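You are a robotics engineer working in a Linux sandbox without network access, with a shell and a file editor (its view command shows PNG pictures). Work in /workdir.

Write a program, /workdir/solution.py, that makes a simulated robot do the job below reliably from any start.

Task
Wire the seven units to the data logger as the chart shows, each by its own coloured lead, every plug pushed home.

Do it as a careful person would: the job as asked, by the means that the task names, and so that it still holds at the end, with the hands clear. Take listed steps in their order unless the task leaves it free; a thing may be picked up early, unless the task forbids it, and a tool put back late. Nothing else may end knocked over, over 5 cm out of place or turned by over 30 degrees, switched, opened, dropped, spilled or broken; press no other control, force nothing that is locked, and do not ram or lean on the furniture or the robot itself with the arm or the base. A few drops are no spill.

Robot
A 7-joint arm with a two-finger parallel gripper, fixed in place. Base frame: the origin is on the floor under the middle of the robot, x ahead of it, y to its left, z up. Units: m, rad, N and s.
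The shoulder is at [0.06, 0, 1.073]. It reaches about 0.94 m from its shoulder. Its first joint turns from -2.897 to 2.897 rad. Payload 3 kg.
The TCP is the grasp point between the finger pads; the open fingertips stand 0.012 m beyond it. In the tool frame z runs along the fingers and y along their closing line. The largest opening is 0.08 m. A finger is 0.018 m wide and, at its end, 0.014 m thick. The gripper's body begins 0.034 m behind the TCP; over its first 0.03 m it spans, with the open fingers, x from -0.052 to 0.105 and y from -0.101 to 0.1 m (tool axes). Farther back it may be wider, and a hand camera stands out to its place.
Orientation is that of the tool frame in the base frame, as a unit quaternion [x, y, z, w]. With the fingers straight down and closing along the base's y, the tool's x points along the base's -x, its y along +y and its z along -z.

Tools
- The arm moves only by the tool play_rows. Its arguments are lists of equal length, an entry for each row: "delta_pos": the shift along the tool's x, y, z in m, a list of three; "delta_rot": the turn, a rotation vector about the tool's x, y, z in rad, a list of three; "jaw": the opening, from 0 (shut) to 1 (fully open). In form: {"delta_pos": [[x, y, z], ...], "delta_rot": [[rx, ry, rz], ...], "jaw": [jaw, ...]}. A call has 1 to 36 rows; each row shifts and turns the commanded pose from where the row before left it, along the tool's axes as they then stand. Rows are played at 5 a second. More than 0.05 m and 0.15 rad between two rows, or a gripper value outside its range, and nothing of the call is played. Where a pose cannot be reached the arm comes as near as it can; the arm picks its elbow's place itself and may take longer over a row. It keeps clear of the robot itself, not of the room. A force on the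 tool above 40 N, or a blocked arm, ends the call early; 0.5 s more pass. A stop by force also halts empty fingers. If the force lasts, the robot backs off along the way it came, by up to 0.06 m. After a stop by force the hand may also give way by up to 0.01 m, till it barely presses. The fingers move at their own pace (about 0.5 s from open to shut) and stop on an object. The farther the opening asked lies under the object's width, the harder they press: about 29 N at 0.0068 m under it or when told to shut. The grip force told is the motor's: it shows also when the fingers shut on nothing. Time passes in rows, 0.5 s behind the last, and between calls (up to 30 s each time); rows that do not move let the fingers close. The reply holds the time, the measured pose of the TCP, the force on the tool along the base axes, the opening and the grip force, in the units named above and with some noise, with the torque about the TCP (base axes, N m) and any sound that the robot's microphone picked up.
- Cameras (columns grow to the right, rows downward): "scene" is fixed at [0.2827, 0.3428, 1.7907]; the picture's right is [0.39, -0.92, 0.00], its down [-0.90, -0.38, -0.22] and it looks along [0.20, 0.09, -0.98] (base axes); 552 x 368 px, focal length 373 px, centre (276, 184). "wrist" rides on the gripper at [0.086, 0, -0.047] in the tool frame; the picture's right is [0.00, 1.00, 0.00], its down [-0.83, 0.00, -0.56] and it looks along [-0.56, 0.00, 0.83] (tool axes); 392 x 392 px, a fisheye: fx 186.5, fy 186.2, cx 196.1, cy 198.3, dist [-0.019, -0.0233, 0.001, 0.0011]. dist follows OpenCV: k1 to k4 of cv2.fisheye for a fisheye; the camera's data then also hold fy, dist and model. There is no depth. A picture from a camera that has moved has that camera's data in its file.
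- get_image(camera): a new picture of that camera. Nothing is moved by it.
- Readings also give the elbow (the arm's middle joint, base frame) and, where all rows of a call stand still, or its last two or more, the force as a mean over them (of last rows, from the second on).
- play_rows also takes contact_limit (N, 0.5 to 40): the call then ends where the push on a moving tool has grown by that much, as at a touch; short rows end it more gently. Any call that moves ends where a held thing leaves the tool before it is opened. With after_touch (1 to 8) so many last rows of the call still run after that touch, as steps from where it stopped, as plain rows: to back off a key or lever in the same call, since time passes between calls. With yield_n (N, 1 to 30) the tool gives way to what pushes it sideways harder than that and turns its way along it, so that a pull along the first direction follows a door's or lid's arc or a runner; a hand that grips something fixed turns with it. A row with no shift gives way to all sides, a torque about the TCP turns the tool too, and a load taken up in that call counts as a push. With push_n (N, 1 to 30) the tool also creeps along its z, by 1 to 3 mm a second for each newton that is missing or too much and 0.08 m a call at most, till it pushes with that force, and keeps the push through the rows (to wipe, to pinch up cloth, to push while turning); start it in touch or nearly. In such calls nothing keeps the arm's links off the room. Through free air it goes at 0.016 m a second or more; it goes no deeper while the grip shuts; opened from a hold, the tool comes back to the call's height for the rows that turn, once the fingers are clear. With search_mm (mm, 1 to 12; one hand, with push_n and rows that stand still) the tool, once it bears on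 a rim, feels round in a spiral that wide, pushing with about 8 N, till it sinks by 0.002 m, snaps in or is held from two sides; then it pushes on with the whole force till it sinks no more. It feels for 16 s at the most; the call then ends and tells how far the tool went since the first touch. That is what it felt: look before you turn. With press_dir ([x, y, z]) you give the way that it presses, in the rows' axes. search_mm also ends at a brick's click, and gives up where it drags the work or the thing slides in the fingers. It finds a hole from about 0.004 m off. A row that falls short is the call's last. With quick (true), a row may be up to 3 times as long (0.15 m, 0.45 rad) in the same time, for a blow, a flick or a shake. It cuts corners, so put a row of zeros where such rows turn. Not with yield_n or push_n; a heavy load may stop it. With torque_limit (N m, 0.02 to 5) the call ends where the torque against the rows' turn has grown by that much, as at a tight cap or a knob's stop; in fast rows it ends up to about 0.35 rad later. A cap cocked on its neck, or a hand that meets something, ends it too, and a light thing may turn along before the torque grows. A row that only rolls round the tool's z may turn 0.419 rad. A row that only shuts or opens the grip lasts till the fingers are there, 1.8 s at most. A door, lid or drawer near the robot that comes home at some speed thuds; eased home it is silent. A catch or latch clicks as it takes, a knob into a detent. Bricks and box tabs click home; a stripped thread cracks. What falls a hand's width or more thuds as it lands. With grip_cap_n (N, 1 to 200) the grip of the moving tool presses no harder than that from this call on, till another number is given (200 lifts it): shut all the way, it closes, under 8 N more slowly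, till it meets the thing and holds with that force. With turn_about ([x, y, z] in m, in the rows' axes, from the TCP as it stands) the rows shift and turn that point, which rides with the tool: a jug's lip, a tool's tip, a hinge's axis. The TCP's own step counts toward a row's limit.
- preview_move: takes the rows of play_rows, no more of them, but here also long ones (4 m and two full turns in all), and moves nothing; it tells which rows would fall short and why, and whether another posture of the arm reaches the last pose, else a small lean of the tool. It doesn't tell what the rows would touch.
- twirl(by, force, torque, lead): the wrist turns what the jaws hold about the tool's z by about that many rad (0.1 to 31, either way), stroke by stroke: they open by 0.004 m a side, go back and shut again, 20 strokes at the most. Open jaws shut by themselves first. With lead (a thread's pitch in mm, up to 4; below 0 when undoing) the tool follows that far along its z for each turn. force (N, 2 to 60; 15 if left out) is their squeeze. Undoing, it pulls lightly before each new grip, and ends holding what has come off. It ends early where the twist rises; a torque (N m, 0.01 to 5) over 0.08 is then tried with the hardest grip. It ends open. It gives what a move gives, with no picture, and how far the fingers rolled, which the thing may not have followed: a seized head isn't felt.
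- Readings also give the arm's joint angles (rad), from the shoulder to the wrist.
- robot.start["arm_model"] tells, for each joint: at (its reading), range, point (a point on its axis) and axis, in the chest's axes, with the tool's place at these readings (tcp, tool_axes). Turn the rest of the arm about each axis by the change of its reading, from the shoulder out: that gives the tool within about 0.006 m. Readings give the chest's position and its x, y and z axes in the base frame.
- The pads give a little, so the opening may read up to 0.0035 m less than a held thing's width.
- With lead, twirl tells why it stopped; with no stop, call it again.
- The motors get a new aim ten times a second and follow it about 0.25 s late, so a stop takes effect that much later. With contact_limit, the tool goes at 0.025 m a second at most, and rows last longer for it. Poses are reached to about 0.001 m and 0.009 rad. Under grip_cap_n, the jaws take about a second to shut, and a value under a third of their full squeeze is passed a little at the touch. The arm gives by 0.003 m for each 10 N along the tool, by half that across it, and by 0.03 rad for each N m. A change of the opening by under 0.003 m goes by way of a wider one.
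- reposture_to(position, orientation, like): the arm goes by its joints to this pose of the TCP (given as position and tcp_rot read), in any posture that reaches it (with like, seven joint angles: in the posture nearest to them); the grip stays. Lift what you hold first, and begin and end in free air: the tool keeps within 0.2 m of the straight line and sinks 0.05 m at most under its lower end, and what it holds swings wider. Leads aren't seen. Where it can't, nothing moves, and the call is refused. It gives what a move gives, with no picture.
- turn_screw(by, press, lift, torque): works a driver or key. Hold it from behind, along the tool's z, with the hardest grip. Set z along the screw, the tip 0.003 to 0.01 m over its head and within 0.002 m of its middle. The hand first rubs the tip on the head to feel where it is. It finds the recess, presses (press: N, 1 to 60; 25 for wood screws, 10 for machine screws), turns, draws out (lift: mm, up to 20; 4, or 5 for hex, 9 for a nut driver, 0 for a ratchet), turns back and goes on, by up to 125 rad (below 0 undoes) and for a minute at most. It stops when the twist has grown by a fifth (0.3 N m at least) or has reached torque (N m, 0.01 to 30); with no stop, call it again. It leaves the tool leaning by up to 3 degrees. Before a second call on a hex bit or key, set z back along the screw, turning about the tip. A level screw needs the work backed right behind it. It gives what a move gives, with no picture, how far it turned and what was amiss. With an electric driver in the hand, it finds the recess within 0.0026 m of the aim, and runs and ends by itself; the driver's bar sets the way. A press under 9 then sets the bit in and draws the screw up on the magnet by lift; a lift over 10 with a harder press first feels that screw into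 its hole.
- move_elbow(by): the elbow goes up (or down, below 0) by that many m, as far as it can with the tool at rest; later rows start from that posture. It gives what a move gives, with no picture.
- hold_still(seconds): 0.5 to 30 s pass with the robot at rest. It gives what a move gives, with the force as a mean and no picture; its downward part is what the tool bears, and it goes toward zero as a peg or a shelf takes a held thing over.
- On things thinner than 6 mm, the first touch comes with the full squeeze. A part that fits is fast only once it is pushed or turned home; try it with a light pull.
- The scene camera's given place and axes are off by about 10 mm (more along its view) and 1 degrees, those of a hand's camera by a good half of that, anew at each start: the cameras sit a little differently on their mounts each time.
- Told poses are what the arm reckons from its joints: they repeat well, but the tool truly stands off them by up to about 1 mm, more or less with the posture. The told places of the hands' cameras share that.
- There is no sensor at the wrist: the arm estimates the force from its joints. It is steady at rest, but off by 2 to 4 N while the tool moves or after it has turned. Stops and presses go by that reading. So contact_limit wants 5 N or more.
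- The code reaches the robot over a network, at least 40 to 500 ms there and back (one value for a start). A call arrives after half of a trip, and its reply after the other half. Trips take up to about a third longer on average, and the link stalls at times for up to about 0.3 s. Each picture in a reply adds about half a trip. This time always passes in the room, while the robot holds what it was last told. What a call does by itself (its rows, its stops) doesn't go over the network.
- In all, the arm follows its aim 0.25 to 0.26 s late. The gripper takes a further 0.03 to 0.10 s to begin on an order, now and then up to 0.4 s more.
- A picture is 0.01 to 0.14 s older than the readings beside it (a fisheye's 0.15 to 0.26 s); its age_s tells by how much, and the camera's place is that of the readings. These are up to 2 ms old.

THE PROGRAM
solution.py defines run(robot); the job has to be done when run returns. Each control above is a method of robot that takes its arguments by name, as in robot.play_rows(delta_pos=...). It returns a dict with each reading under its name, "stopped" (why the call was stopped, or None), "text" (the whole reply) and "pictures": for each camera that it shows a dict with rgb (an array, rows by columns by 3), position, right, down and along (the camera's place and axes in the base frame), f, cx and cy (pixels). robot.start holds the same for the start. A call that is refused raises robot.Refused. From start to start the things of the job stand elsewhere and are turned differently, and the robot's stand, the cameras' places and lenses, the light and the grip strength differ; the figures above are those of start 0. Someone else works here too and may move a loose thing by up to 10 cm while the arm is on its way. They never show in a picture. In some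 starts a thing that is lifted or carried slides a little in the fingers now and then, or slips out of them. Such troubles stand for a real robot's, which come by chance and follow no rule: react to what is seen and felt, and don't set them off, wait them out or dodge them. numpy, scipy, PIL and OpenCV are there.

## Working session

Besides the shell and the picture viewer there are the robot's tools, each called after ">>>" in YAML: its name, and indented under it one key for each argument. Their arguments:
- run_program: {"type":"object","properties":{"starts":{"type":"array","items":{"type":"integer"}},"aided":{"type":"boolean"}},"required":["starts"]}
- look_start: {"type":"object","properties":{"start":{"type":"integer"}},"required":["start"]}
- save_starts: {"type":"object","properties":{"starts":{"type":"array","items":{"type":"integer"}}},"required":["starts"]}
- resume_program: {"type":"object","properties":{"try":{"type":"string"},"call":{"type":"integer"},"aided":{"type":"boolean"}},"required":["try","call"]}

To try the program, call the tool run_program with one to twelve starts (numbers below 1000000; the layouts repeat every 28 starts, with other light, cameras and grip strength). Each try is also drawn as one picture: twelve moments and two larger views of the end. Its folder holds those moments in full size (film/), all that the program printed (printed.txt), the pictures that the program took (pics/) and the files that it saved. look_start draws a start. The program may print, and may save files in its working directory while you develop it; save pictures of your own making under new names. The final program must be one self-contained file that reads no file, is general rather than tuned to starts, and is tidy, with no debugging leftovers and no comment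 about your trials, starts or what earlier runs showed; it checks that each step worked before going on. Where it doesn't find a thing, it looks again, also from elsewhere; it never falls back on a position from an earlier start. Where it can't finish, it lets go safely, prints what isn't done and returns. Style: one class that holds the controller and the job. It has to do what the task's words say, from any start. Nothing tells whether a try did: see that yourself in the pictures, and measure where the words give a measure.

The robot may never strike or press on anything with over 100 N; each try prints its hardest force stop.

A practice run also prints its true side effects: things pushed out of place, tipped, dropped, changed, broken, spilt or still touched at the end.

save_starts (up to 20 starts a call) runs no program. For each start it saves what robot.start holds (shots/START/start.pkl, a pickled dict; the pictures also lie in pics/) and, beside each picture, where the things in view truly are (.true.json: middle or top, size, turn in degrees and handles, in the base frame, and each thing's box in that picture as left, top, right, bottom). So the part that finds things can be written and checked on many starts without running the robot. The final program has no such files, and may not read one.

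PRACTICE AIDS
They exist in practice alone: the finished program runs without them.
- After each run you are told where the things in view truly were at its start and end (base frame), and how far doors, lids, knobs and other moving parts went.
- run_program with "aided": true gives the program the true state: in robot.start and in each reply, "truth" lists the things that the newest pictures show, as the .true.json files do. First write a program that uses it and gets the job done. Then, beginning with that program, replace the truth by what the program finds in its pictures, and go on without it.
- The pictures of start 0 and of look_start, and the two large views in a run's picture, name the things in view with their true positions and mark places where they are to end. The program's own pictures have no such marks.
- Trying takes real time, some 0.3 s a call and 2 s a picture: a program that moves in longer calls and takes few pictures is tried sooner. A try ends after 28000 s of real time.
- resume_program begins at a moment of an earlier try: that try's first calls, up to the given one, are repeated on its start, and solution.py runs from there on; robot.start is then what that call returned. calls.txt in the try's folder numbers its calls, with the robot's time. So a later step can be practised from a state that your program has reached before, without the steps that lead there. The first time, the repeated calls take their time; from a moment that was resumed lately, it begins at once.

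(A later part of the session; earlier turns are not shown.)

>>> run_program:
  starts: [94,95,104,105,106,107,108,109]

```text
start 94: the program ran to its end; ended at 681 s after 435 calls; force stops 0; side effects: none; picture: runs/038_start94/film.png
truly, at the start (base frame, m): red lead middle [0.457, 0.132, 0.743]; red plug middle [0.595, 0.134, 0.746], turned -99.0 degrees; red plug middle [0.587, 0.087, 0.746], turned -99.0 degrees; green lead middle [0.478, 0.286, 0.743]; green plug middle [0.603, 0.233, 0.746], turned -123.0 degrees; green plug middle [0.577, 0.193, 0.746], turned -123.0 degrees; yellow lead middle [0.513, -0.169, 0.743]; yellow plug middle [0.614, -0.076, 0.746], turned -57.0 degrees; yellow plug middle [0.64, -0.116, 0.746], turned -57.0 degrees; blue lead middle [0.439, -0.021, 0.743]; blue plug middle [0.562, 0.04, 0.747], turned -74.0 degrees; blue plug middle [0.575, -0.006, 0.747], turned -74.0 degrees; white lead middle [0.442, -0.36, 0.745]; white plug middle [0.57, -0.32, 0.746], turned -63.0 degrees; white plug middle [0.549, -0.276, 0.746], turned -65.0 degrees; purple lead middle [0.488, -0.303, 0.744]
truly, at the end (base frame, m): red lead middle [0.568, 0.097, 0.763]; red plug middle [0.668, 0.265, 0.78], turned -90.0 degrees; red plug middle [0.668, -0.071, 0.78], turned -90.0 degrees; green lead middle [0.546, 0.083, 0.758]; green plug middle [0.665, 0.19, 0.78], turned -90.0 degrees; green plug middle [0.666, -0.033, 0.78], turned -90.0 degrees; yellow lead middle [0.558, -0.033, 0.762]; yellow plug middle [0.668, 0.115, 0.78], turned -89.0 degrees; yellow plug middle [0.668, -0.147, 0.78], turned -90.0 degrees; blue lead middle [0.539, -0.036, 0.756]; blue plug middle [0.667, 0.04, 0.78], turned -90.0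 degrees; blue plug middle [0.668, -0.109, 0.78], turned -90.0 degrees; white lead middle [0.57, -0.32, 0.768]; white plug middle [0.666, -0.335, 0.78], turned -90.0 degrees; white plug middle [0.666, -0.223, 0.78], turned -90.0 degrees; purple lead middle [0.545, -0.294, 0.76]

start 95: the program ran to its end; ended at 707 s after 465 calls; force stops 1, the hardest at 40 N; side effects: none; picture: runs/038_start95/film.png
truly, at the start (base frame, m): red lead middle [0.171, 0.388, 0.743]; red plug middle [0.284, 0.466, 0.746], turned -59.0 degrees; red plug middle [0.303, 0.428, 0.746], turned -64.0 degrees; green lead middle [0.101, 0.397, 0.744]; green plug middle [0.186, 0.512, 0.746], turned -43.0 degrees; green plug middle [0.192, 0.479, 0.746], turned -34.0 degrees; yellow lead middle [0.387, 0.181, 0.744]; yellow plug middle [0.443, 0.305, 0.746], turned -37.0 degrees; yellow plug middle [0.483, 0.28, 0.746], turned -38.0 degrees; blue lead middle [0.311, 0.248, 0.743]; blue plug middle [0.368, 0.373, 0.747], turned -34.0 degrees; blue plug middle [0.407, 0.346, 0.747], turned -34.0 degrees; white lead middle [0.588, 0.014, 0.743]; white plug middle [0.676, 0.116, 0.746], turned -31.0 degrees; white plug middle [0.635, 0.141, 0.746], turned -31.0 degrees; purple lead middle [0.43, 0.193, 0.744]
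truly, at the end (base frame, m): red lead middle [0.296, 0.436, 0.765]; red plug middle [0.25, 0.624, 0.78], turned -45.0 degrees; red plug middle [0.487, 0.386, 0.78], turned -45.0 degrees; green lead middle [0.292, 0.417, 0.76]; green plug middle [0.301, 0.569, 0.78], turned -45.0 degrees; green plug middle [0.459, 0.411, 0.78], turned -45.0 degrees; yellow lead middle [0.367, 0.343, 0.76]; yellow plug middle [0.356, 0.518, 0.78], turned -45.0 degrees; yellow plug middle [0.541, 0.333, 0.78], turned -45.0 degrees; blue lead middle [0.376, 0.316, 0.757]; blue plug middle [0.408, 0.465, 0.78], turned -45.0 degrees; blue plug middle [0.514, 0.359, 0.78], turned -45.0 degrees; white lead middle [0.553, 0.139, 0.758]; white plug middle [0.672, 0.198, 0.78], turned -45.0 degrees; white plug middle [0.593, 0.277, 0.78], turned -45.0 degrees; purple lead middle [0.567, 0.136, 0.76]

start 104: the program ran to its end; ended at 1449 s after 1144 calls; force stops 0; side effects: none; picture: runs/038_start104/film.png
truly, at the start (base frame, m): red lead middle [0.276, 0.484, 0.744]; red plug middle [0.377, 0.578, 0.746], turned -56.0 degrees; red plug middle [0.402, 0.537, 0.746], turned -59.0 degrees; green lead middle [0.252, 0.494, 0.744]; green plug middle [0.284, 0.626, 0.746], turned -22.0 degrees; green plug middle [0.323, 0.606, 0.746], turned -26.0 degrees; yellow lead middle [0.451, 0.336, 0.743]; yellow plug middle [0.559, 0.419, 0.746], turned -64.0 degrees; yellow plug middle [0.584, 0.377, 0.746], turned -64.0 degrees; blue lead middle [0.351, 0.32, 0.743]; blue plug middle [0.43, 0.432, 0.747], turned -46.0 degrees; blue plug middle [0.464, 0.397, 0.747], turned -42.0 degrees; white lead middle [0.58, 0.109, 0.743]; white plug middle [0.686, 0.192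, 0.746], turned -42.0 degrees; white plug middle [0.65, 0.224, 0.746], turned -42.0 degrees; purple lead middle [0.482, 0.183, 0.743]
truly, at the end (base frame, m): red lead middle [0.369, 0.507, 0.761]; red plug middle [0.32, 0.695, 0.78], turned -44.0 degrees; red plug middle [0.558, 0.457, 0.78], turned -46.0 degrees; green lead middle [0.37, 0.475, 0.761]; green plug middle [0.371, 0.64, 0.78], turned -45.0 degrees; green plug middle [0.529, 0.482, 0.78], turned -45.0 degrees; yellow lead middle [0.451, 0.415, 0.763]; yellow plug middle [0.426, 0.589, 0.78], turned -45.0 degrees; yellow plug middle [0.612, 0.403, 0.78], turned -45.0 degrees; blue lead middle [0.446, 0.416, 0.761]; blue plug middle [0.584, 0.43, 0.78], turned -46.0 degrees; blue plug middle [0.479, 0.536, 0.779], turned -45.0 degrees; white lead middle [0.614, 0.215, 0.757]; white plug middle [0.743, 0.269, 0.78], turned -45.0 degrees; white plug middle [0.664, 0.348, 0.78], turned -45.0 degrees; purple lead middle [0.63, 0.211, 0.762]
something lies in the way of the fingers at the blue lead
the blue plug has come out of CAMERA
the blue plug did not go home in CAMERA
the fingers found no plug in CAMERA
the green plug has come out of port 1
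the fingers closed to 0.0113 m on the green plug
the fingers found no plug in CAMERA
the fingers closed to 0.0113 m on the green plug
the fingers closed to 0.0113 m on the green plug

start 105: the program ran to its end; ended at 773 s after 551 calls; force stops 0; side effects: none; picture: runs/038_start105/film.png
truly, at the start (base frame, m): red lead middle [0.262, 0.435, 0.743]; red plug middle [0.379, 0.506, 0.746], turned -69.0 degrees; red plug middle [0.397, 0.461, 0.746], turned -69.0 degrees; green lead middle [0.191, 0.537, 0.743]; green plug middle [0.316, 0.588, 0.746], turned -78.0 degrees; green plug middle [0.326, 0.542, 0.746], turned -78.0 degrees; yellow lead middle [0.477, 0.325, 0.743]; yellow plug middle [0.579, 0.417, 0.746], turned -59.0 degrees; yellow plug middle [0.605, 0.376, 0.746], turned -53.0 degrees; blue lead middle [0.473, 0.311, 0.745]; blue plug middle [0.485, 0.449, 0.747], turned -15.0 degrees; blue plug middle [0.531, 0.433, 0.747], turned -14.0 degrees; white lead middle [0.597, 0.072, 0.744]; white plug middle [0.709, 0.149, 0.746], turned -46.0 degrees; white plug middle [0.675, 0.181, 0.746], turned -44.0 degrees; purple lead middle [0.604, 0.151, 0.743]
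truly, at the end (base frame, m): red lead middle [0.403, 0.475, 0.762]; red plug middle [0.356, 0.66, 0.78], turned -45.0 degrees; red plug middle [0.593, 0.422, 0.78], turned -46.0 degrees; green lead middle [0.397, 0.489, 0.77]; green plug middle [0.407, 0.605, 0.78], turned -45.0 degrees; green plug middle [0.565, 0.447, 0.78], turned -45.0 degrees; yellow lead middle [0.474, 0.381, 0.758]; yellow plug middle [0.462, 0.554, 0.78], turned -45.0 degrees; yellow plug middle [0.647, 0.368, 0.78], turned -45.0 degrees; blue lead middle [0.473, 0.361, 0.757]; blue plug middle [0.514, 0.5, 0.78], turned -45.0 degrees; blue plug middle [0.62, 0.395, 0.78], turned -45.0 degrees; white lead middle [0.654, 0.185, 0.754]; white plug middle [0.778, 0.234, 0.78], turned -45.0 degrees; white plug middle [0.699, 0.313, 0.78], turned -45.0 degrees; purple lead middle [0.665, 0.177, 0.761]
the yellow cable no longer lies where it did
something lies in the way of the fingers at the yellow lead
the green plug has come out of FORCE

start 106: the program ran to its end; ended at 702 s after 407 calls; force stops 0; side effects: none; picture: runs/038_start106/film.png
truly, at the start (base frame, m): red lead middle [0.283, 0.404, 0.743]; red plug middle [0.377, 0.505, 0.746], turned -53.0 degrees; red plug middle [0.406, 0.466, 0.746], turned -53.0 degrees; green lead middle [0.18, 0.497, 0.743]; green plug middle [0.277, 0.591, 0.746], turned -56.0 degrees; green plug middle [0.304, 0.551, 0.746], turned -56.0 degrees; yellow lead middle [0.44, 0.23, 0.743]; yellow plug middle [0.506, 0.351, 0.746], turned -39.0 degrees; yellow plug middle [0.543, 0.321, 0.746], turned -39.0 degrees; blue lead middle [0.363, 0.305, 0.743]; blue plug middle [0.45, 0.411, 0.747], turned -49.0 degrees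; blue plug middle [0.481, 0.375, 0.747], turned -49.0 degrees; white lead middle [0.572, 0.034, 0.744]; white plug middle [0.66, 0.136, 0.746], turned -29.0 degrees; white plug middle [0.619, 0.161, 0.746], turned -31.0 degrees; purple lead middle [0.549, 0.127, 0.743]
truly, at the end (base frame, m): red lead middle [0.369, 0.435, 0.762]; red plug middle [0.32, 0.624, 0.78], turned -45.0 degrees; red plug middle [0.558, 0.386, 0.78], turned -45.0 degrees; green lead middle [0.364, 0.408, 0.758]; green plug middle [0.372, 0.57, 0.78], turned -45.0 degrees; green plug middle [0.53, 0.411, 0.78], turned -45.0 degrees; yellow lead middle [0.438, 0.342, 0.761]; yellow plug middle [0.426, 0.518, 0.78], turned -45.0 degrees; yellow plug middle [0.612, 0.333, 0.78], turned -45.0 degrees; blue lead middle [0.443, 0.319, 0.756]; blue plug middle [0.479, 0.465, 0.78], turned -45.0 degrees; blue plug middle [0.585, 0.359, 0.78], turned -45.0 degrees; white lead middle [0.607, 0.152, 0.757]; white plug middle [0.743, 0.198, 0.78], turned -45.0 degrees; white plug middle [0.664, 0.277, 0.78], turned -45.0 degrees; purple lead middle [0.624, 0.151, 0.759]

start 107: the program ran to its end; ended at 668 s after 411 calls; force stops 0; side effects: none; picture: runs/038_start107/film.png
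truly, at the start (base frame, m): red lead middle [0.256, 0.378, 0.743]; red plug middle [0.306, 0.506, 0.746], turned -31.0 degrees; red plug middle [0.347, 0.481, 0.746], turned -31.0 degrees; green lead middle [0.096, 0.526, 0.743]; green plug middle [0.225, 0.563, 0.746], turned -84.0 degrees; green plug middle [0.23, 0.515, 0.746], turned -84.0 degrees; yellow lead middle [0.444, 0.303, 0.743]; yellow plug middle [0.535, 0.409, 0.746], turned -44.0 degrees; yellow plug middle [0.562, 0.37, 0.746], turned -50.0 degrees; blue lead middle [0.353, 0.327, 0.743]; blue plug middle [0.413, 0.45, 0.747], turned -36.0 degrees; blue plug middle [0.452, 0.422, 0.747], turned -36.0 degrees; white lead middle [0.578, 0.141, 0.743]; white plug middle [0.71, 0.173, 0.746], turned -66.0 degrees; white plug middle [0.69, 0.217, 0.746], turned -66.0 degrees; purple lead middle [0.512, 0.242, 0.743]
truly, at the end (base frame, m): red lead middle [0.37, 0.506, 0.761]; red plug middle [0.32, 0.695, 0.78], turned -45.0 degrees; red plug middle [0.558, 0.457, 0.78], turned -45.0 degrees; green lead middle [0.366, 0.475, 0.761]; green plug middle [0.371, 0.64, 0.78], turned -45.0 degrees; green plug middle [0.529, 0.482, 0.78], turned -45.0 degrees; yellow lead middle [0.437, 0.414, 0.76]; yellow plug middle [0.426, 0.589, 0.78], turned -45.0 degrees; yellow plug middle [0.612, 0.403, 0.78], turned -45.0 degrees; blue lead middle [0.443, 0.389, 0.756]; blue plug middle [0.479, 0.536, 0.78], turned -45.0 degrees; blue plug middle [0.585, 0.43, 0.78], turned -45.0 degrees; white lead middle [0.607, 0.222, 0.757]; white plug middle [0.743, 0.269, 0.78], turned -45.0 degrees; white plug middle [0.664, 0.348, 0.78], turned -45.0 degrees; purple lead middle [0.633, 0.209, 0.76]

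start 108: the program ran to its end; ended at 583 s after 425 calls; force stops 0; side effects: none; picture: runs/038_start108/film.png
truly, at the start (base frame, m): red lead middle [0.141, 0.316, 0.742]; red plug middle [0.189, 0.453, 0.746], turned -26.0 degrees; red plug middle [0.212, 0.419, 0.746], turned -15.0 degrees; green lead middle [0.026, 0.445, 0.742]; green plug middle [0.104, 0.556, 0.746], turned -45.0 degrees; green plug middle [0.138, 0.522, 0.746], turned -45.0 degrees; yellow lead middle [0.346, 0.251, 0.743]; yellow plug middle [0.442, 0.35, 0.746], turned -54.0 degrees; yellow plug middle [0.47, 0.311, 0.746], turned -54.0 degrees; blue lead middle [0.251, 0.331, 0.743]; blue plug middle [0.33, 0.444, 0.747], turned -40.0 degrees; blue plug middle [0.362, 0.41, 0.747], turned -49.0 degrees; white lead middle [0.486, 0.105, 0.743]; white plug middle [0.611, 0.147, 0.746], turned -65.0 degrees; white plug middle [0.597, 0.186, 0.746], turned -65.0 degrees; purple lead middle [0.461, 0.142, 0.745]
truly, at the end (base frame, m): red lead middle [0.264, 0.47, 0.761]; red plug middle [0.214, 0.66, 0.78], turned -45.0 degrees; red plug middle [0.452, 0.422, 0.78], turned -45.0 degrees; green lead middle [0.261, 0.44, 0.761]; green plug middle [0.265, 0.605, 0.78], turned -45.0 degrees; green plug middle [0.424, 0.447, 0.78], turned -45.0 degrees; yellow lead middle [0.331, 0.379, 0.76]; yellow plug middle [0.32, 0.554, 0.78], turned -45.0 degrees; yellow plug middle [0.506, 0.368, 0.78], turned -45.0 degrees; blue lead middle [0.338, 0.353, 0.757]; blue plug middle [0.373, 0.5, 0.78], turned -45.0 degrees; blue plug middle [0.479, 0.394, 0.78], turned -45.0 degrees; white lead middle [0.501, 0.187, 0.758]; white plug middle [0.637, 0.234,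 0.78], turned -45.0 degrees; white plug middle [0.558, 0.312, 0.78], turned -45.0 degrees; purple lead middle [0.526, 0.174, 0.76]
the green plug slipped or caught on its way

start 109: the program ran to its end; ended at 877 s after 568 calls; force stops 0; side effects: none; picture: runs/038_start109/film.png
truly, at the start (base frame, m): red lead middle [0.305, 0.247, 0.743]; red plug middle [0.347, 0.378, 0.746], turned -28.0 degrees; red plug middle [0.39, 0.355, 0.746], turned -28.0 degrees; green lead middle [0.229, 0.324, 0.743]; green plug middle [0.288, 0.446, 0.746], turned -36.0 degrees; green plug middle [0.327, 0.417, 0.746], turned -36.0 degrees; yellow lead middle [0.491, 0.086, 0.744]; yellow plug middle [0.567, 0.195, 0.746], turned -48.0 degrees; yellow plug middle [0.595, 0.177, 0.746], turned -36.0 degrees; blue lead middle [0.463, 0.115, 0.746]; blue plug middle [0.478, 0.25, 0.747], turned -18.0 degrees; blue plug middle [0.522, 0.24, 0.747], turned -15.0 degrees; white lead middle [0.585, -0.038, 0.743]; white plug middle [0.715, -0.003, 0.746], turned -65.0 degrees; white plug middle [0.695, 0.04, 0.746], turned -65.0 degrees; purple lead middle [0.523, 0.086, 0.744]
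truly, at the end (base frame, m): red lead middle [0.405, 0.329, 0.761]; red plug middle [0.356, 0.518, 0.78], turned -45.0 degrees; red plug middle [0.594, 0.28, 0.78], turned -45.0 degrees; green lead middle [0.412, 0.294, 0.757]; green plug middle [0.407, 0.463, 0.78], turned -45.0 degrees; green plug middle [0.565, 0.306, 0.78], turned -45.0 degrees; yellow lead middle [0.481, 0.233, 0.759]; yellow plug middle [0.462, 0.412, 0.78], turned -44.0 degrees; yellow plug middle [0.647, 0.226, 0.78], turned -44.0 degrees; blue lead middle [0.517, 0.196, 0.758]; blue plug middle [0.515, 0.359, 0.78], turned -45.0 degrees; blue plug middle [0.62, 0.253, 0.78], turned -45.0 degrees; white lead middle [0.647, 0.041, 0.757]; white plug middle [0.778, 0.092, 0.78], turned -46.0 degrees; white plug middle [0.699, 0.171, 0.78], turned -45.0 degrees; purple lead middle [0.662, 0.037, 0.761]
the fingers closed to 0.0200 m on the green plug
```

View /workdir/runs/038_start104/film.png

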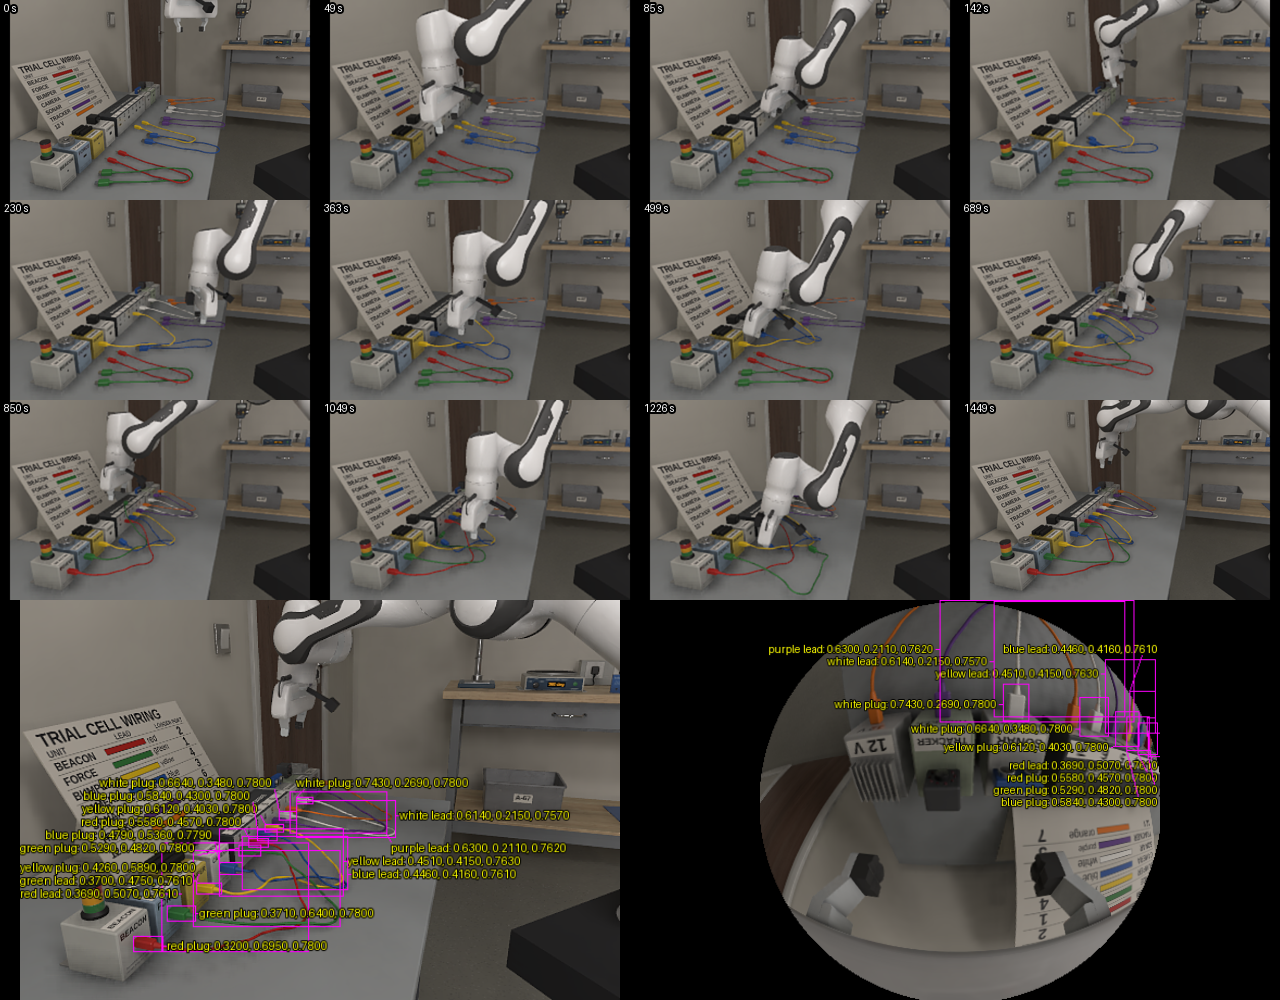

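```bash
cd /workdir; ls runs/038_start104; ls runs/038_start104/film; ls runs/038_start104/pics | tail -30; cat runs/038_start104/printed.txt; tail -30 runs/038_start104/calls.txt
```

```text
calls.txt
film
film.png
pics
printed.txt
solution.py
00_0s.png
01_49s.png
02_85s.png
03_142s.png
04_230s.png
05_363s.png
06_499s.png
07_689s.png
08_850s.png
09_1049s.png
10_1226s.png
11_1449s.png
939_wrist.json
939_wrist.png
942_wrist.json
942_wrist.png
946_wrist.json
946_wrist.png
949_wrist.json
949_wrist.png
952_wrist.json
952_wrist.png
955_wrist.json
955_wrist.png
958_wrist.json
958_wrist.png
961_wrist.json
961_wrist.png
963_wrist.json
963_wrist.png
974_wrist.json
974_wrist.png
977_wrist.json
977_wrist.png
980_wrist.json
980_wrist.png
982_wrist.json
982_wrist.png
995_wrist.json
995_wrist.png
998_wrist.json
998_wrist.png
something lies in the way of the fingers at the blue lead
the blue plug has come out of CAMERA
the blue plug did not go home in CAMERA
the fingers found no plug in CAMERA
the green plug has come out of port 1
the fingers closed to 0.0113 m on the green plug
the fingers found no plug in CAMERA
the fingers closed to 0.0113 m on the green plug
the fingers closed to 0.0113 m on the green plug
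1115 1412.1 s play_rows
1116 1412.2 s get_image
1117 1413.7 s play_rows
1118 1415.1 s play_rows
1119 1416.5 s play_rows
1120 1417.4 s play_rows
1121 1423.2 s play_rows
1122 1424.0 s play_rows
1123 1426.5 s play_rows
1124 1427.3 s play_rows
1125 1431.0 s play_rows
1126 1431.8 s play_rows
1127 1433.3 s play_rows
1128 1434.7 s play_rows
1129 1434.8 s preview_move
1130 1437.3 s play_rows
1131 1437.4 s get_image
1132 1437.9 s preview_move
1133 1439.7 s play_rows
1134 1439.7 s get_image
1135 1440.2 s preview_move
1136 1442.0 s play_rows
1137 1442.0 s get_image
1138 1442.8 s preview_move
1139 1444.4 s play_rows
1140 1444.4 s get_image
1141 1445.1 s preview_move
1142 1447.1 s play_rows
1143 1447.1 s get_image
1144 1448.9 s play_rows
```

```bash
cd /workdir && cat > endpics.py <<'EOF'
import sys, glob, os, re, json
import numpy as np, cv2
rows=[]
for run in sys.argv[1:]:
    fs=sorted(glob.glob(f'runs/{run}/pics/*_wrist.png'), key=lambda f:int(os.path.basename(f).split('_')[0]))[-5:]
    ims=[]
    for f in fs:
        im=cv2.imread(f)[20:210, 20:372]
        im=cv2.resize(im,None,fx=1.1,fy=1.1,interpolation=cv2.INTER_CUBIC)
        im=np.clip((im/255.)**0.75*255,0,255).astype(np.uint8)
        cv2.putText(im,run[4:]+':'+os.path.basename(f).split('_')[0],(3,14),0,0.45,(0,255,255),1)
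        ims.append(im)
    rows.append(np.hstack(ims))
cv2.imwrite('v/end.png',np.vstack(rows))
EOF
python3 endpics.py 038_start104 038_start94 038_start95 038_start105; cp v/end.png v/end1.png; python3 endpics.py 038_start106 038_start107 038_start108 038_start109; cp v/end.png v/end2.png
```

```text
(no output)
```

View /workdir/v/end1.png

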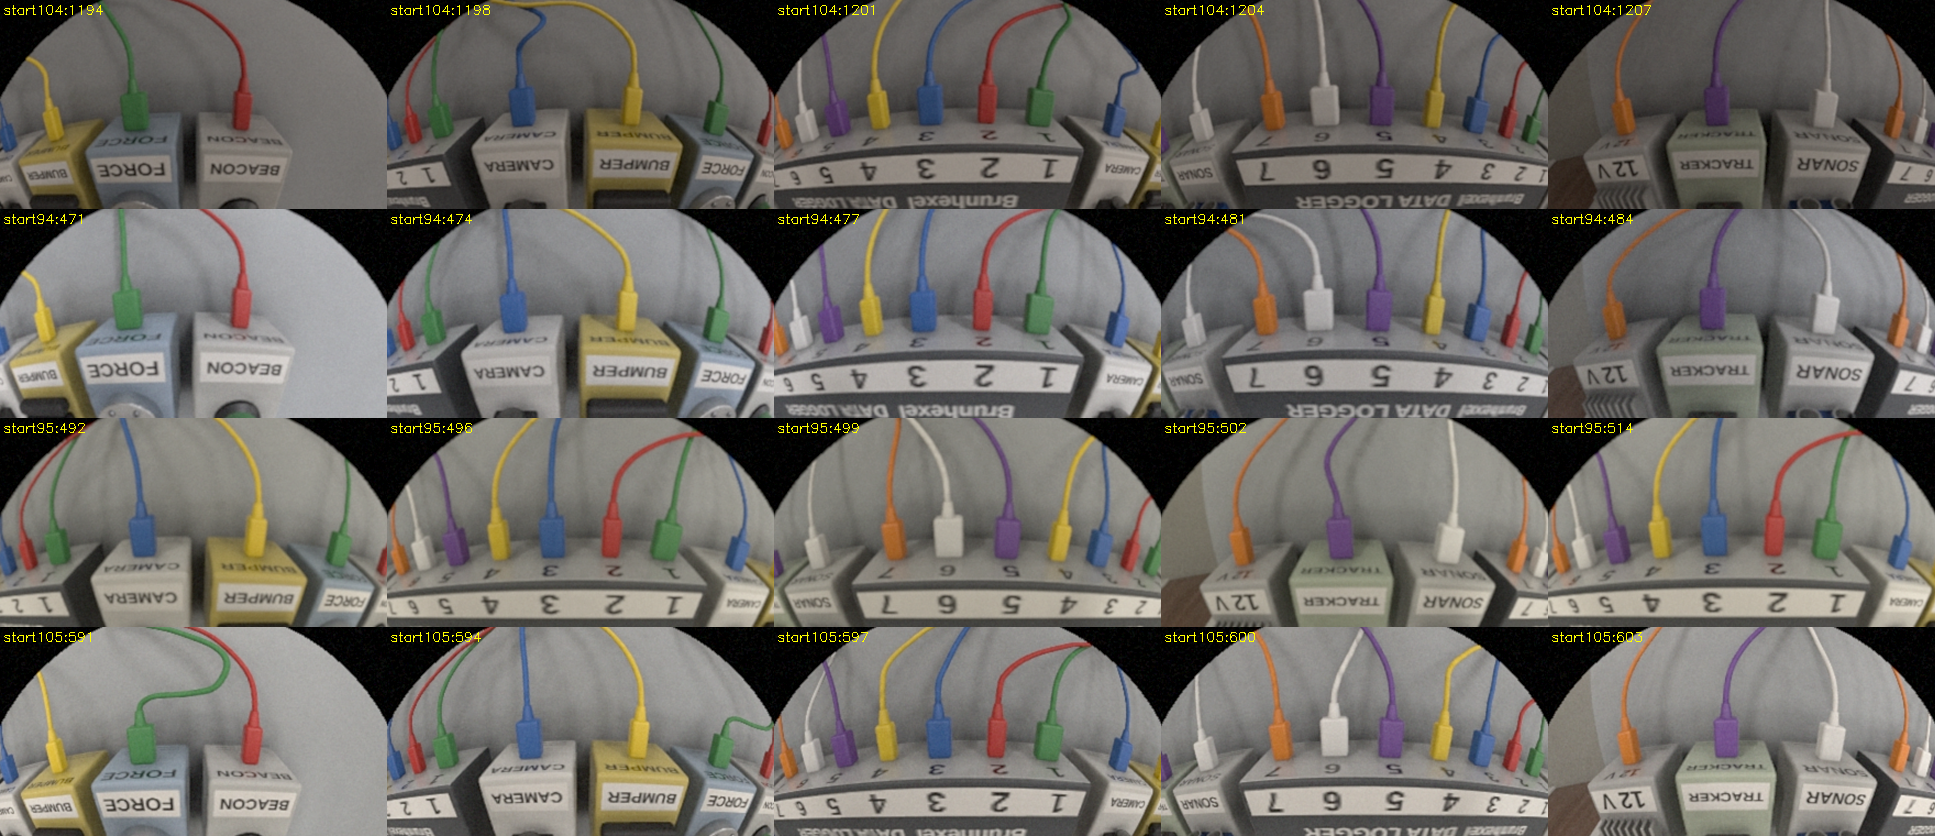

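View /workdir/v/end2.png

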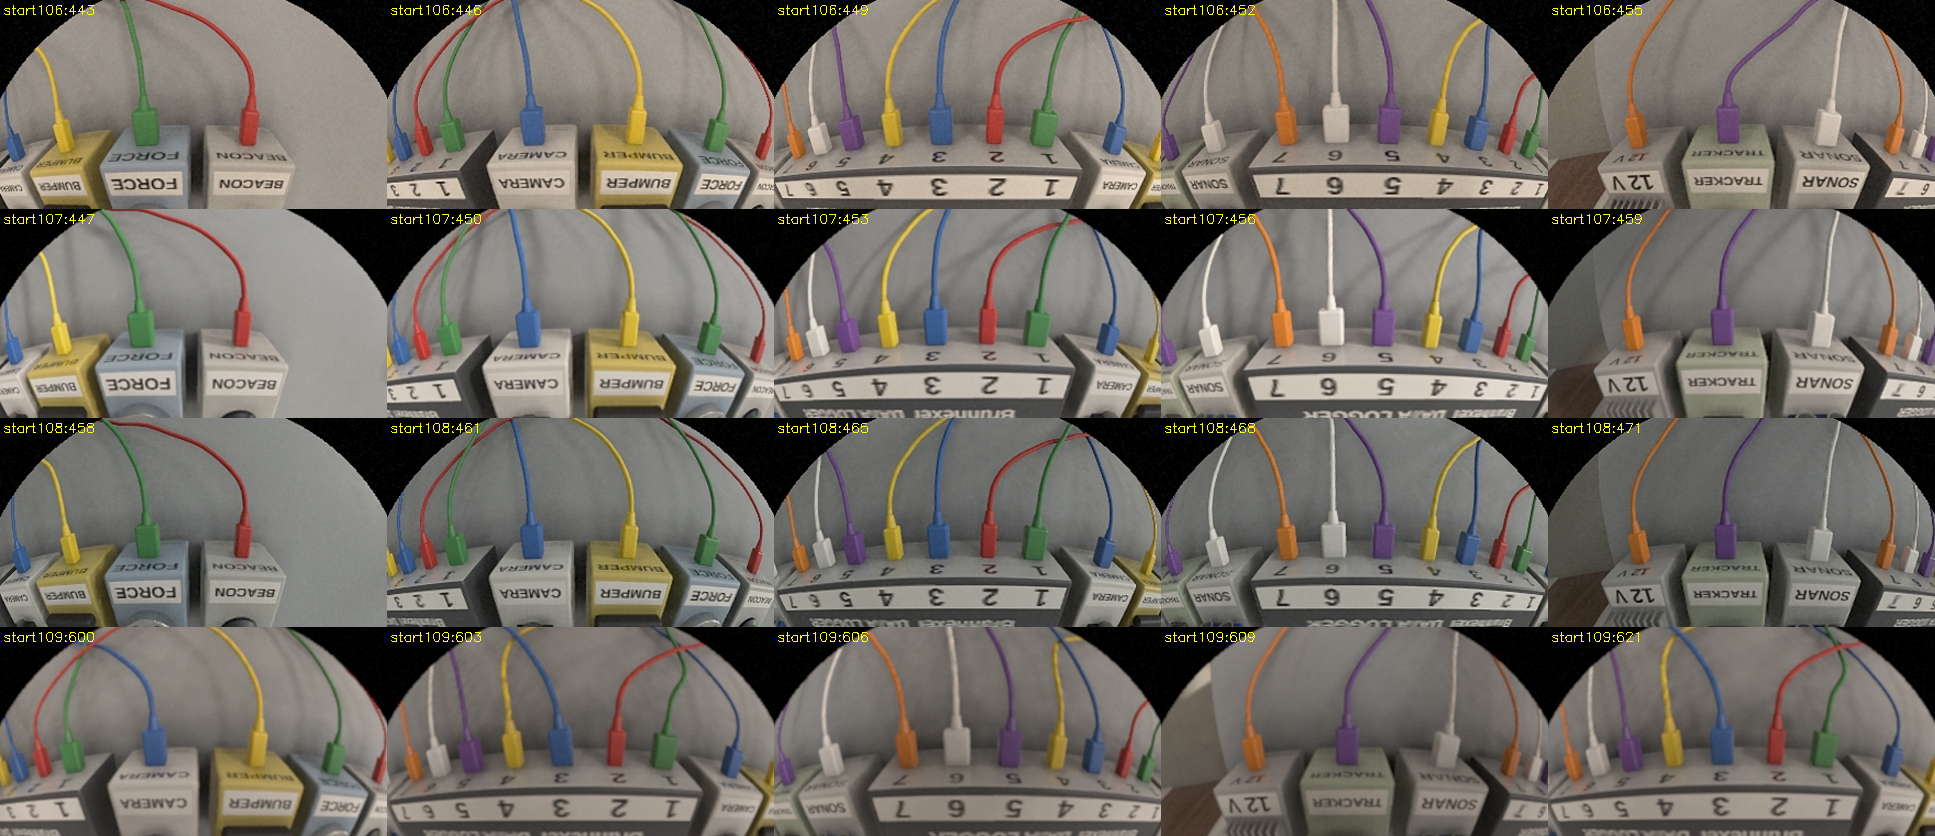

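>>> run_program:
  starts: [110,111,102,103,96,91,90,89]

```text
start 110: the program ran to its end; ended at 670 s after 428 calls; force stops 0; side effects: none; picture: runs/039_start110/film.png
truly, at the start (base frame, m): red lead middle [0.279, 0.326, 0.743]; red plug middle [0.314, 0.465, 0.746], turned -21.0 degrees; red plug middle [0.348, 0.437, 0.746], turned -22.0 degrees; green lead middle [0.221, 0.409, 0.743]; green plug middle [0.242, 0.542, 0.746], turned -19.0 degrees; green plug middle [0.287, 0.527, 0.746], turned -19.0 degrees; yellow lead middle [0.405, 0.232, 0.743]; yellow plug middle [0.522, 0.309, 0.746], turned -66.0 degrees; yellow plug middle [0.536, 0.263, 0.746], turned -68.0 degrees; blue lead middle [0.361, 0.317, 0.744]; blue plug middle [0.436, 0.42, 0.747], turned -47.0 degrees; blue plug middle [0.48, 0.4, 0.747], turned -47.0 degrees; white lead middle [0.582, 0.096, 0.743]; white plug middle [0.706, 0.149, 0.746], turned -57.0 degrees; white plug middle [0.68, 0.189, 0.746], turned -57.0 degrees; purple lead middle [0.501, 0.21, 0.743]
truly, at the end (base frame, m): red lead middle [0.383, 0.429, 0.76]; red plug middle [0.32, 0.624, 0.78], turned -45.0 degrees; red plug middle [0.558, 0.386, 0.78], turned -45.0 degrees; green lead middle [0.367, 0.404, 0.76]; green plug middle [0.371, 0.57, 0.78], turned -45.0 degrees; green plug middle [0.53, 0.411, 0.78], turned -45.0 degrees; yellow lead middle [0.436, 0.344, 0.76]; yellow plug middle [0.426, 0.518, 0.78], turned -45.0 degrees; yellow plug middle [0.612, 0.333, 0.78], turned -45.0 degrees; blue lead middle [0.437, 0.334, 0.758]; blue plug middle [0.479, 0.465, 0.781], turned -45.0 degrees; blue plug middle [0.585, 0.359, 0.78], turned -45.0 degrees; white lead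 middle [0.608, 0.151, 0.758]; white plug middle [0.743, 0.198, 0.78], turned -45.0 degrees; white plug middle [0.664, 0.277, 0.78], turned -45.0 degrees; purple lead middle [0.629, 0.143, 0.759]

start 111: the program ran to its end; ended at 654 s after 457 calls; force stops 0; side effects: none; picture: runs/039_start111/film.png
truly, at the start (base frame, m): red lead middle [0.338, 0.256, 0.743]; red plug middle [0.348, 0.393, 0.746], turned -14.0 degrees; red plug middle [0.395, 0.381, 0.746], turned -14.0 degrees; green lead middle [0.207, 0.387, 0.743]; green plug middle [0.294, 0.49, 0.746], turned -50.0 degrees; green plug middle [0.325, 0.453, 0.746], turned -50.0 degrees; yellow lead middle [0.509, 0.138, 0.743]; yellow plug middle [0.548, 0.27, 0.746], turned -26.0 degrees; yellow plug middle [0.591, 0.249, 0.746], turned -26.0 degrees; blue lead middle [0.478, 0.22, 0.743]; blue plug middle [0.5, 0.355, 0.747], turned -19.0 degrees; blue plug middle [0.545, 0.339, 0.747], turned -19.0 degrees; white lead middle [0.675, 0.029, 0.743]; white plug middle [0.78, 0.114, 0.746], turned -41.0 degrees; white plug middle [0.743, 0.146, 0.746], turned -41.0 degrees; purple lead middle [0.573, 0.072, 0.743]
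truly, at the end (base frame, m): red lead middle [0.405, 0.4, 0.761]; red plug middle [0.356, 0.589, 0.78], turned -45.0 degrees; red plug middle [0.593, 0.351, 0.78], turned -45.0 degrees; green lead middle [0.402, 0.369, 0.76]; green plug middle [0.407, 0.534, 0.78], turned -45.0 degrees; green plug middle [0.565, 0.376, 0.78], turned -45.0 degrees; yellow lead middle [0.473, 0.308, 0.76]; yellow plug middle [0.462, 0.483, 0.78], turned -45.0 degrees; yellow plug middle [0.647, 0.297, 0.78], turned -45.0 degrees; blue lead middle [0.479, 0.283, 0.757]; blue plug middle [0.515, 0.429, 0.78], turned -45.0 degrees; blue plug middle [0.62, 0.324, 0.78], turned -45.0 degrees; white lead middle [0.643, 0.116, 0.757]; white plug middle [0.778, 0.163, 0.78], turned -45.0 degrees; white plug middle [0.699, 0.242, 0.78], turned -45.0 degrees; purple lead middle [0.667, 0.104, 0.759]

start 102: the program ran to its end; ended at 882 s after 546 calls; force stops 0; side effects: none; picture: runs/039_start102/film.png
truly, at the start (base frame, m): red lead middle [0.498, 0.197, 0.744]; red plug middle [0.622, 0.141, 0.746], turned -123.0 degrees; red plug middle [0.598, 0.1, 0.746], turned -127.0 degrees; green lead middle [0.548, 0.259, 0.743]; green plug middle [0.673, 0.309, 0.746], turned -77.0 degrees; green plug middle [0.683, 0.262, 0.746], turned -86.0 degrees; yellow lead middle [0.544, -0.021, 0.748]; yellow plug middle [0.667, -0.073, 0.746], turned -123.0 degrees; yellow plug middle [0.641, -0.114, 0.746], turned -123.0 degrees; blue lead middle [0.455, -0.041, 0.743]; blue plug middle [0.59, -0.017, 0.747], turned -90.0 degrees; blue plug middle [0.59, -0.065, 0.747], turned -90.0 degrees; white lead middle [0.536, -0.393, 0.745]; white plug middle [0.666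, -0.36, 0.746], turned -65.0 degrees; white plug middle [0.654, -0.334, 0.746], turned -75.0 degrees; purple lead middle [0.548, -0.175, 0.743]
truly, at the end (base frame, m): red lead middle [0.619, 0.094, 0.762]; red plug middle [0.718, 0.265, 0.78], turned -90.0 degrees; red plug middle [0.718, -0.071, 0.78], turned -91.0 degrees; green lead middle [0.616, 0.076, 0.766]; green plug middle [0.715, 0.189, 0.78], turned -87.0 degrees; green plug middle [0.715, -0.033, 0.78], turned -90.0 degrees; yellow lead middle [0.6, -0.017, 0.763]; yellow plug middle [0.718, 0.115, 0.78], turned -90.0 degrees; yellow plug middle [0.718, -0.147, 0.78], turned -90.0 degrees; blue lead middle [0.589, -0.029, 0.757]; blue plug middle [0.717, 0.04, 0.78], turned -90.0 degrees; blue plug middle [0.717, -0.109, 0.78], turned -90.0 degrees; white lead middle [0.586, -0.273, 0.758]; white plug middle [0.715, -0.335, 0.78], turned -90.0 degrees; white plug middle [0.715, -0.223, 0.78], turned -90.0 degrees; purple lead middle [0.595, -0.298, 0.76]
the green cable no longer lies where it did
something lies in the way of the fingers at the green lead
Not done: the orange plug does not look fully home in 12 V.

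start 103: the program ran to its end; ended at 1012 s after 772 calls; force stops 0; side effects: none; picture: runs/039_start103/film.png
truly, at the start (base frame, m): red lead middle [0.304, 0.437, 0.744]; red plug middle [0.396, 0.543, 0.746], turned -49.0 degrees; red plug middle [0.422, 0.502, 0.746], turned -50.0 degrees; green lead middle [0.15, 0.569, 0.743]; green plug middle [0.278, 0.61, 0.746], turned -83.0 degrees; green plug middle [0.285, 0.563, 0.746], turned -83.0 degrees; yellow lead middle [0.521, 0.266, 0.743]; yellow plug middle [0.596, 0.382, 0.746], turned -43.0 degrees; yellow plug middle [0.631, 0.349, 0.746], turned -43.0 degrees; blue lead middle [0.356, 0.378, 0.744]; blue plug middle [0.473, 0.44, 0.747], turned -65.0 degrees; blue plug middle [0.495, 0.398, 0.747], turned -72.0 degrees; white lead middle [0.647, 0.112, 0.743]; white plug middle [0.762, 0.187, 0.746], turned -48.0 degrees; white plug middle [0.727, 0.218, 0.746], turned -43.0 degrees; purple lead middle [0.582, 0.131, 0.744]
truly, at the end (base frame, m): red lead middle [0.413, 0.465, 0.763]; red plug middle [0.356, 0.659, 0.78], turned -44.0 degrees; red plug middle [0.593, 0.421, 0.78], turned -46.0 degrees; green lead middle [0.415, 0.438, 0.76]; green plug middle [0.407, 0.605, 0.78], turned -44.0 degrees; green plug middle [0.565, 0.447, 0.78], turned -44.0 degrees; yellow lead middle [0.494, 0.376, 0.763]; yellow plug middle [0.462, 0.553, 0.78], turned -45.0 degrees; yellow plug middle [0.647, 0.368, 0.78], turned -45.0 degrees; blue lead middle [0.482, 0.355, 0.756]; blue plug middle [0.514, 0.5, 0.78], turned -45.0 degrees; blue plug middle [0.62, 0.395, 0.78], turned -45.0 degrees; white lead middle [0.643, 0.186, 0.759]; white plug middle [0.778, 0.234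, 0.78], turned -45.0 degrees; white plug middle [0.699, 0.312, 0.78], turned -45.0 degrees; purple lead middle [0.667, 0.175, 0.759]
the fingers closed to 0.0000 m on the red lead
the fingers closed to 0.0000 m on the red lead
the red cable no longer lies where it did
the fingers closed to 0.0000 m on the red lead
something lies in the way of the fingers at the red lead
something lies in the way of the fingers at the red lead
the fingers closed to 0.0000 m on the red lead
the fingers closed to 0.0154 m on the red plug

start 96: the program ran to its end; ended at 810 s after 619 calls; force stops 0; side effects: none; picture: runs/039_start96/film.png
truly, at the start (base frame, m): red lead middle [0.41, 0.437, 0.743]; red plug middle [0.455, 0.568, 0.746], turned -29.0 degrees; red plug middle [0.497, 0.544, 0.746], turned -29.0 degrees; green lead middle [0.357, 0.507, 0.743]; green plug middle [0.353, 0.642, 0.746], turned -8.0 degrees; green plug middle [0.401, 0.635, 0.746], turned -8.0 degrees; yellow lead middle [0.512, 0.281, 0.743]; yellow plug middle [0.586, 0.397, 0.746], turned -43.0 degrees; yellow plug middle [0.621, 0.364, 0.746], turned -43.0 degrees; blue lead middle [0.478, 0.368, 0.743]; blue plug middle [0.521, 0.498, 0.747], turned -28.0 degrees; blue plug middle [0.563, 0.476, 0.747], turned -28.0 degrees; white lead middle [0.579, 0.172, 0.743]; white plug middle [0.715, 0.166, 0.746], turned -79.0 degrees; white plug middle [0.707, 0.213, 0.746], turned -78.0 degrees; purple lead middle [0.583, 0.226, 0.744]
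truly, at the end (base frame, m): red lead middle [0.441, 0.504, 0.763]; red plug middle [0.391, 0.695, 0.78], turned -45.0 degrees; red plug middle [0.629, 0.457, 0.78], turned -46.0 degrees; green lead middle [0.438, 0.475, 0.756]; green plug middle [0.442, 0.64, 0.78], turned -45.0 degrees; green plug middle [0.6, 0.482, 0.779], turned -45.0 degrees; yellow lead middle [0.503, 0.418, 0.761]; yellow plug middle [0.497, 0.589, 0.78], turned -45.0 degrees; yellow plug middle [0.683, 0.403, 0.78], turned -45.0 degrees; blue lead middle [0.508, 0.43, 0.76]; blue plug middle [0.655, 0.43, 0.78], turned -45.0 degrees; blue plug middle [0.55, 0.536, 0.78], turned -45.0 degrees; white lead middle [0.706, 0.201, 0.757]; white plug middle [0.814, 0.269, 0.78], turned -45.0 degrees; white plug middle [0.735, 0.348, 0.78], turned -44.0 degrees; purple lead middle [0.717, 0.223, 0.763]
something lies in the way of the fingers at the purple plug
Not done: the red plug does not look fully home in BEACON.

start 91: the program ran to its end; ended at 856 s after 498 calls; force stops 0; side effects: none; picture: runs/039_start91/film.png
truly, at the start (base frame, m): red lead middle [0.328, 0.344, 0.743]; red plug middle [0.42, 0.446, 0.746], turned -52.0 degrees; red plug middle [0.45, 0.408, 0.746], turned -52.0 degrees; green lead middle [0.324, 0.465, 0.743]; green plug middle [0.351, 0.598, 0.746], turned -22.0 degrees; green plug middle [0.396, 0.58, 0.746], turned -22.0 degrees; yellow lead middle [0.53, 0.252, 0.743]; yellow plug middle [0.641, 0.334, 0.746], turned -64.0 degrees; yellow plug middle [0.662, 0.291, 0.746], turned -64.0 degrees; blue lead middle [0.46, 0.303, 0.743]; blue plug middle [0.556, 0.401, 0.747], turned -54.0 degrees; blue plug middle [0.584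, 0.362, 0.747], turned -54.0 degrees; white lead middle [0.529, 0.077, 0.742]; white plug middle [0.654, 0.129, 0.746], turned -57.0 degrees; white plug middle [0.627, 0.169, 0.746], turned -57.0 degrees; purple lead middle [0.589, 0.178, 0.743]
truly, at the end (base frame, m): red lead middle [0.437, 0.437, 0.765]; red plug middle [0.391, 0.624, 0.78], turned -44.0 degrees; red plug middle [0.629, 0.386, 0.78], turned -45.0 degrees; green lead middle [0.431, 0.424, 0.76]; green plug middle [0.442, 0.57, 0.78], turned -45.0 degrees; green plug middle [0.6, 0.412, 0.78], turned -45.0 degrees; yellow lead middle [0.507, 0.343, 0.761]; yellow plug middle [0.497, 0.518, 0.78], turned -45.0 degrees; yellow plug middle [0.683, 0.333, 0.78], turned -45.0 degrees; blue lead middle [0.514, 0.318, 0.757]; blue plug middle [0.55, 0.465, 0.78], turned -45.0 degrees; blue plug middle [0.655, 0.359, 0.78], turned -45.0 degrees; white lead middle [0.69, 0.14, 0.758]; white plug middle [0.813, 0.198, 0.78], turned -46.0 degrees; white plug middle [0.735, 0.277, 0.78], turned -45.0 degrees; purple lead middle [0.702, 0.139, 0.759]
something lies in the way of the fingers at the green lead

start 90: the program ran to its end; ended at 961 s after 520 calls; force stops 0; side effects: none; picture: runs/039_start90/film.png
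truly, at the start (base frame, m): red lead middle [0.333, 0.31, 0.743]; red plug middle [0.34, 0.453, 0.746], turned -13.0 degrees; red plug middle [0.382, 0.432, 0.746], turned -11.0 degrees; green lead middle [0.246, 0.48, 0.743]; green plug middle [0.313, 0.597, 0.746], turned -40.0 degrees; green plug middle [0.35, 0.567, 0.746], turned -40.0 degrees; yellow lead middle [0.486, 0.272, 0.743]; yellow plug middle [0.594, 0.357, 0.746], turned -62.0 degrees; yellow plug middle [0.617, 0.315, 0.746], turned -62.0 degrees; blue lead middle [0.357, 0.313, 0.745]; blue plug middle [0.441, 0.422, 0.747], turned -47.0 degrees; blue plug middle [0.471, 0.386, 0.747], turned -46.0 degrees; white lead middle [0.607, 0.117, 0.743]; white plug middle [0.728, 0.179, 0.746], turned -55.0 degrees; white plug middle [0.698, 0.215, 0.746], turned -49.0 degrees; purple lead middle [0.586, 0.18, 0.744]
truly, at the end (base frame, m): red lead middle [0.407, 0.467, 0.765]; red plug middle [0.356, 0.66, 0.78], turned -45.0 degrees; red plug middle [0.593, 0.422, 0.78], turned -46.0 degrees; green lead middle [0.396, 0.453, 0.76]; green plug middle [0.407, 0.605, 0.78], turned -45.0 degrees; green plug middle [0.565, 0.447, 0.78], turned -45.0 degrees; yellow lead middle [0.467, 0.385, 0.76]; yellow plug middle [0.462, 0.554, 0.78], turned -45.0 degrees; yellow plug middle [0.647, 0.368, 0.78], turned -45.0 degrees; blue lead middle [0.462, 0.384, 0.759]; blue plug middle [0.514, 0.5, 0.78], turned -45.0 degrees; blue plug middle [0.62, 0.395, 0.78], turned -45.0 degrees; white lead middle [0.661, 0.175, 0.757]; white plug middle [0.778, 0.234, 0.78], turned -45.0 degrees; white plug middle [0.699, 0.313, 0.78], turned -45.0 degrees; purple lead middle [0.659, 0.206, 0.766]

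start 89: the program ran to its end; ended at 632 s after 446 calls; force stops 0; side effects: none; picture: runs/039_start89/film.png
truly, at the start (base frame, m): red lead middle [0.159, 0.459, 0.743]; red plug middle [0.261, 0.551, 0.746], turned -58.0 degrees; red plug middle [0.287, 0.511, 0.746], turned -58.0 degrees; green lead middle [0.102, 0.552, 0.743]; green plug middle [0.187, 0.657, 0.746], turned -49.0 degrees; green plug middle [0.218, 0.621, 0.746], turned -49.0 degrees; yellow lead middle [0.333, 0.32, 0.743]; yellow plug middle [0.453, 0.388, 0.746], turned -70.0 degrees; yellow plug middle [0.469, 0.343, 0.746], turned -70.0 degrees; blue lead middle [0.25, 0.383, 0.743]; blue plug middle [0.363, 0.46, 0.747], turned -66.0 degrees; blue plug middle [0.383, 0.416, 0.747], turned -66.0 degrees; white lead middle [0.516, 0.081, 0.743]; white plug middle [0.615, 0.173, 0.746], turned -39.0 degrees; white plug middle [0.578, 0.201, 0.746], turned -38.0 degrees; purple lead middle [0.442, 0.251, 0.743]
truly, at the end (base frame, m): red lead middle [0.299, 0.506, 0.761]; red plug middle [0.25, 0.695, 0.78], turned -45.0 degrees; red plug middle [0.487, 0.457, 0.78], turned -45.0 degrees; green lead middle [0.3, 0.471, 0.761]; green plug middle [0.301, 0.64, 0.78], turned -45.0 degrees; green plug middle [0.459, 0.482, 0.78], turned -45.0 degrees; yellow lead middle [0.366, 0.414, 0.76]; yellow plug middle [0.356, 0.589, 0.78], turned -45.0 degrees; yellow plug middle [0.541, 0.403, 0.78], turned -45.0 degrees; blue lead middle [0.373, 0.389, 0.757]; blue plug middle [0.409, 0.535, 0.78], turned -45.0 degrees; blue plug middle [0.514, 0.43, 0.78], turned -45.0 degrees; white lead middle [0.563, 0.202, 0.758]; white plug middle [0.672, 0.269,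 0.78], turned -45.0 degrees; white plug middle [0.593, 0.348, 0.78], turned -44.0 degrees; purple lead middle [0.579, 0.199, 0.759]
```

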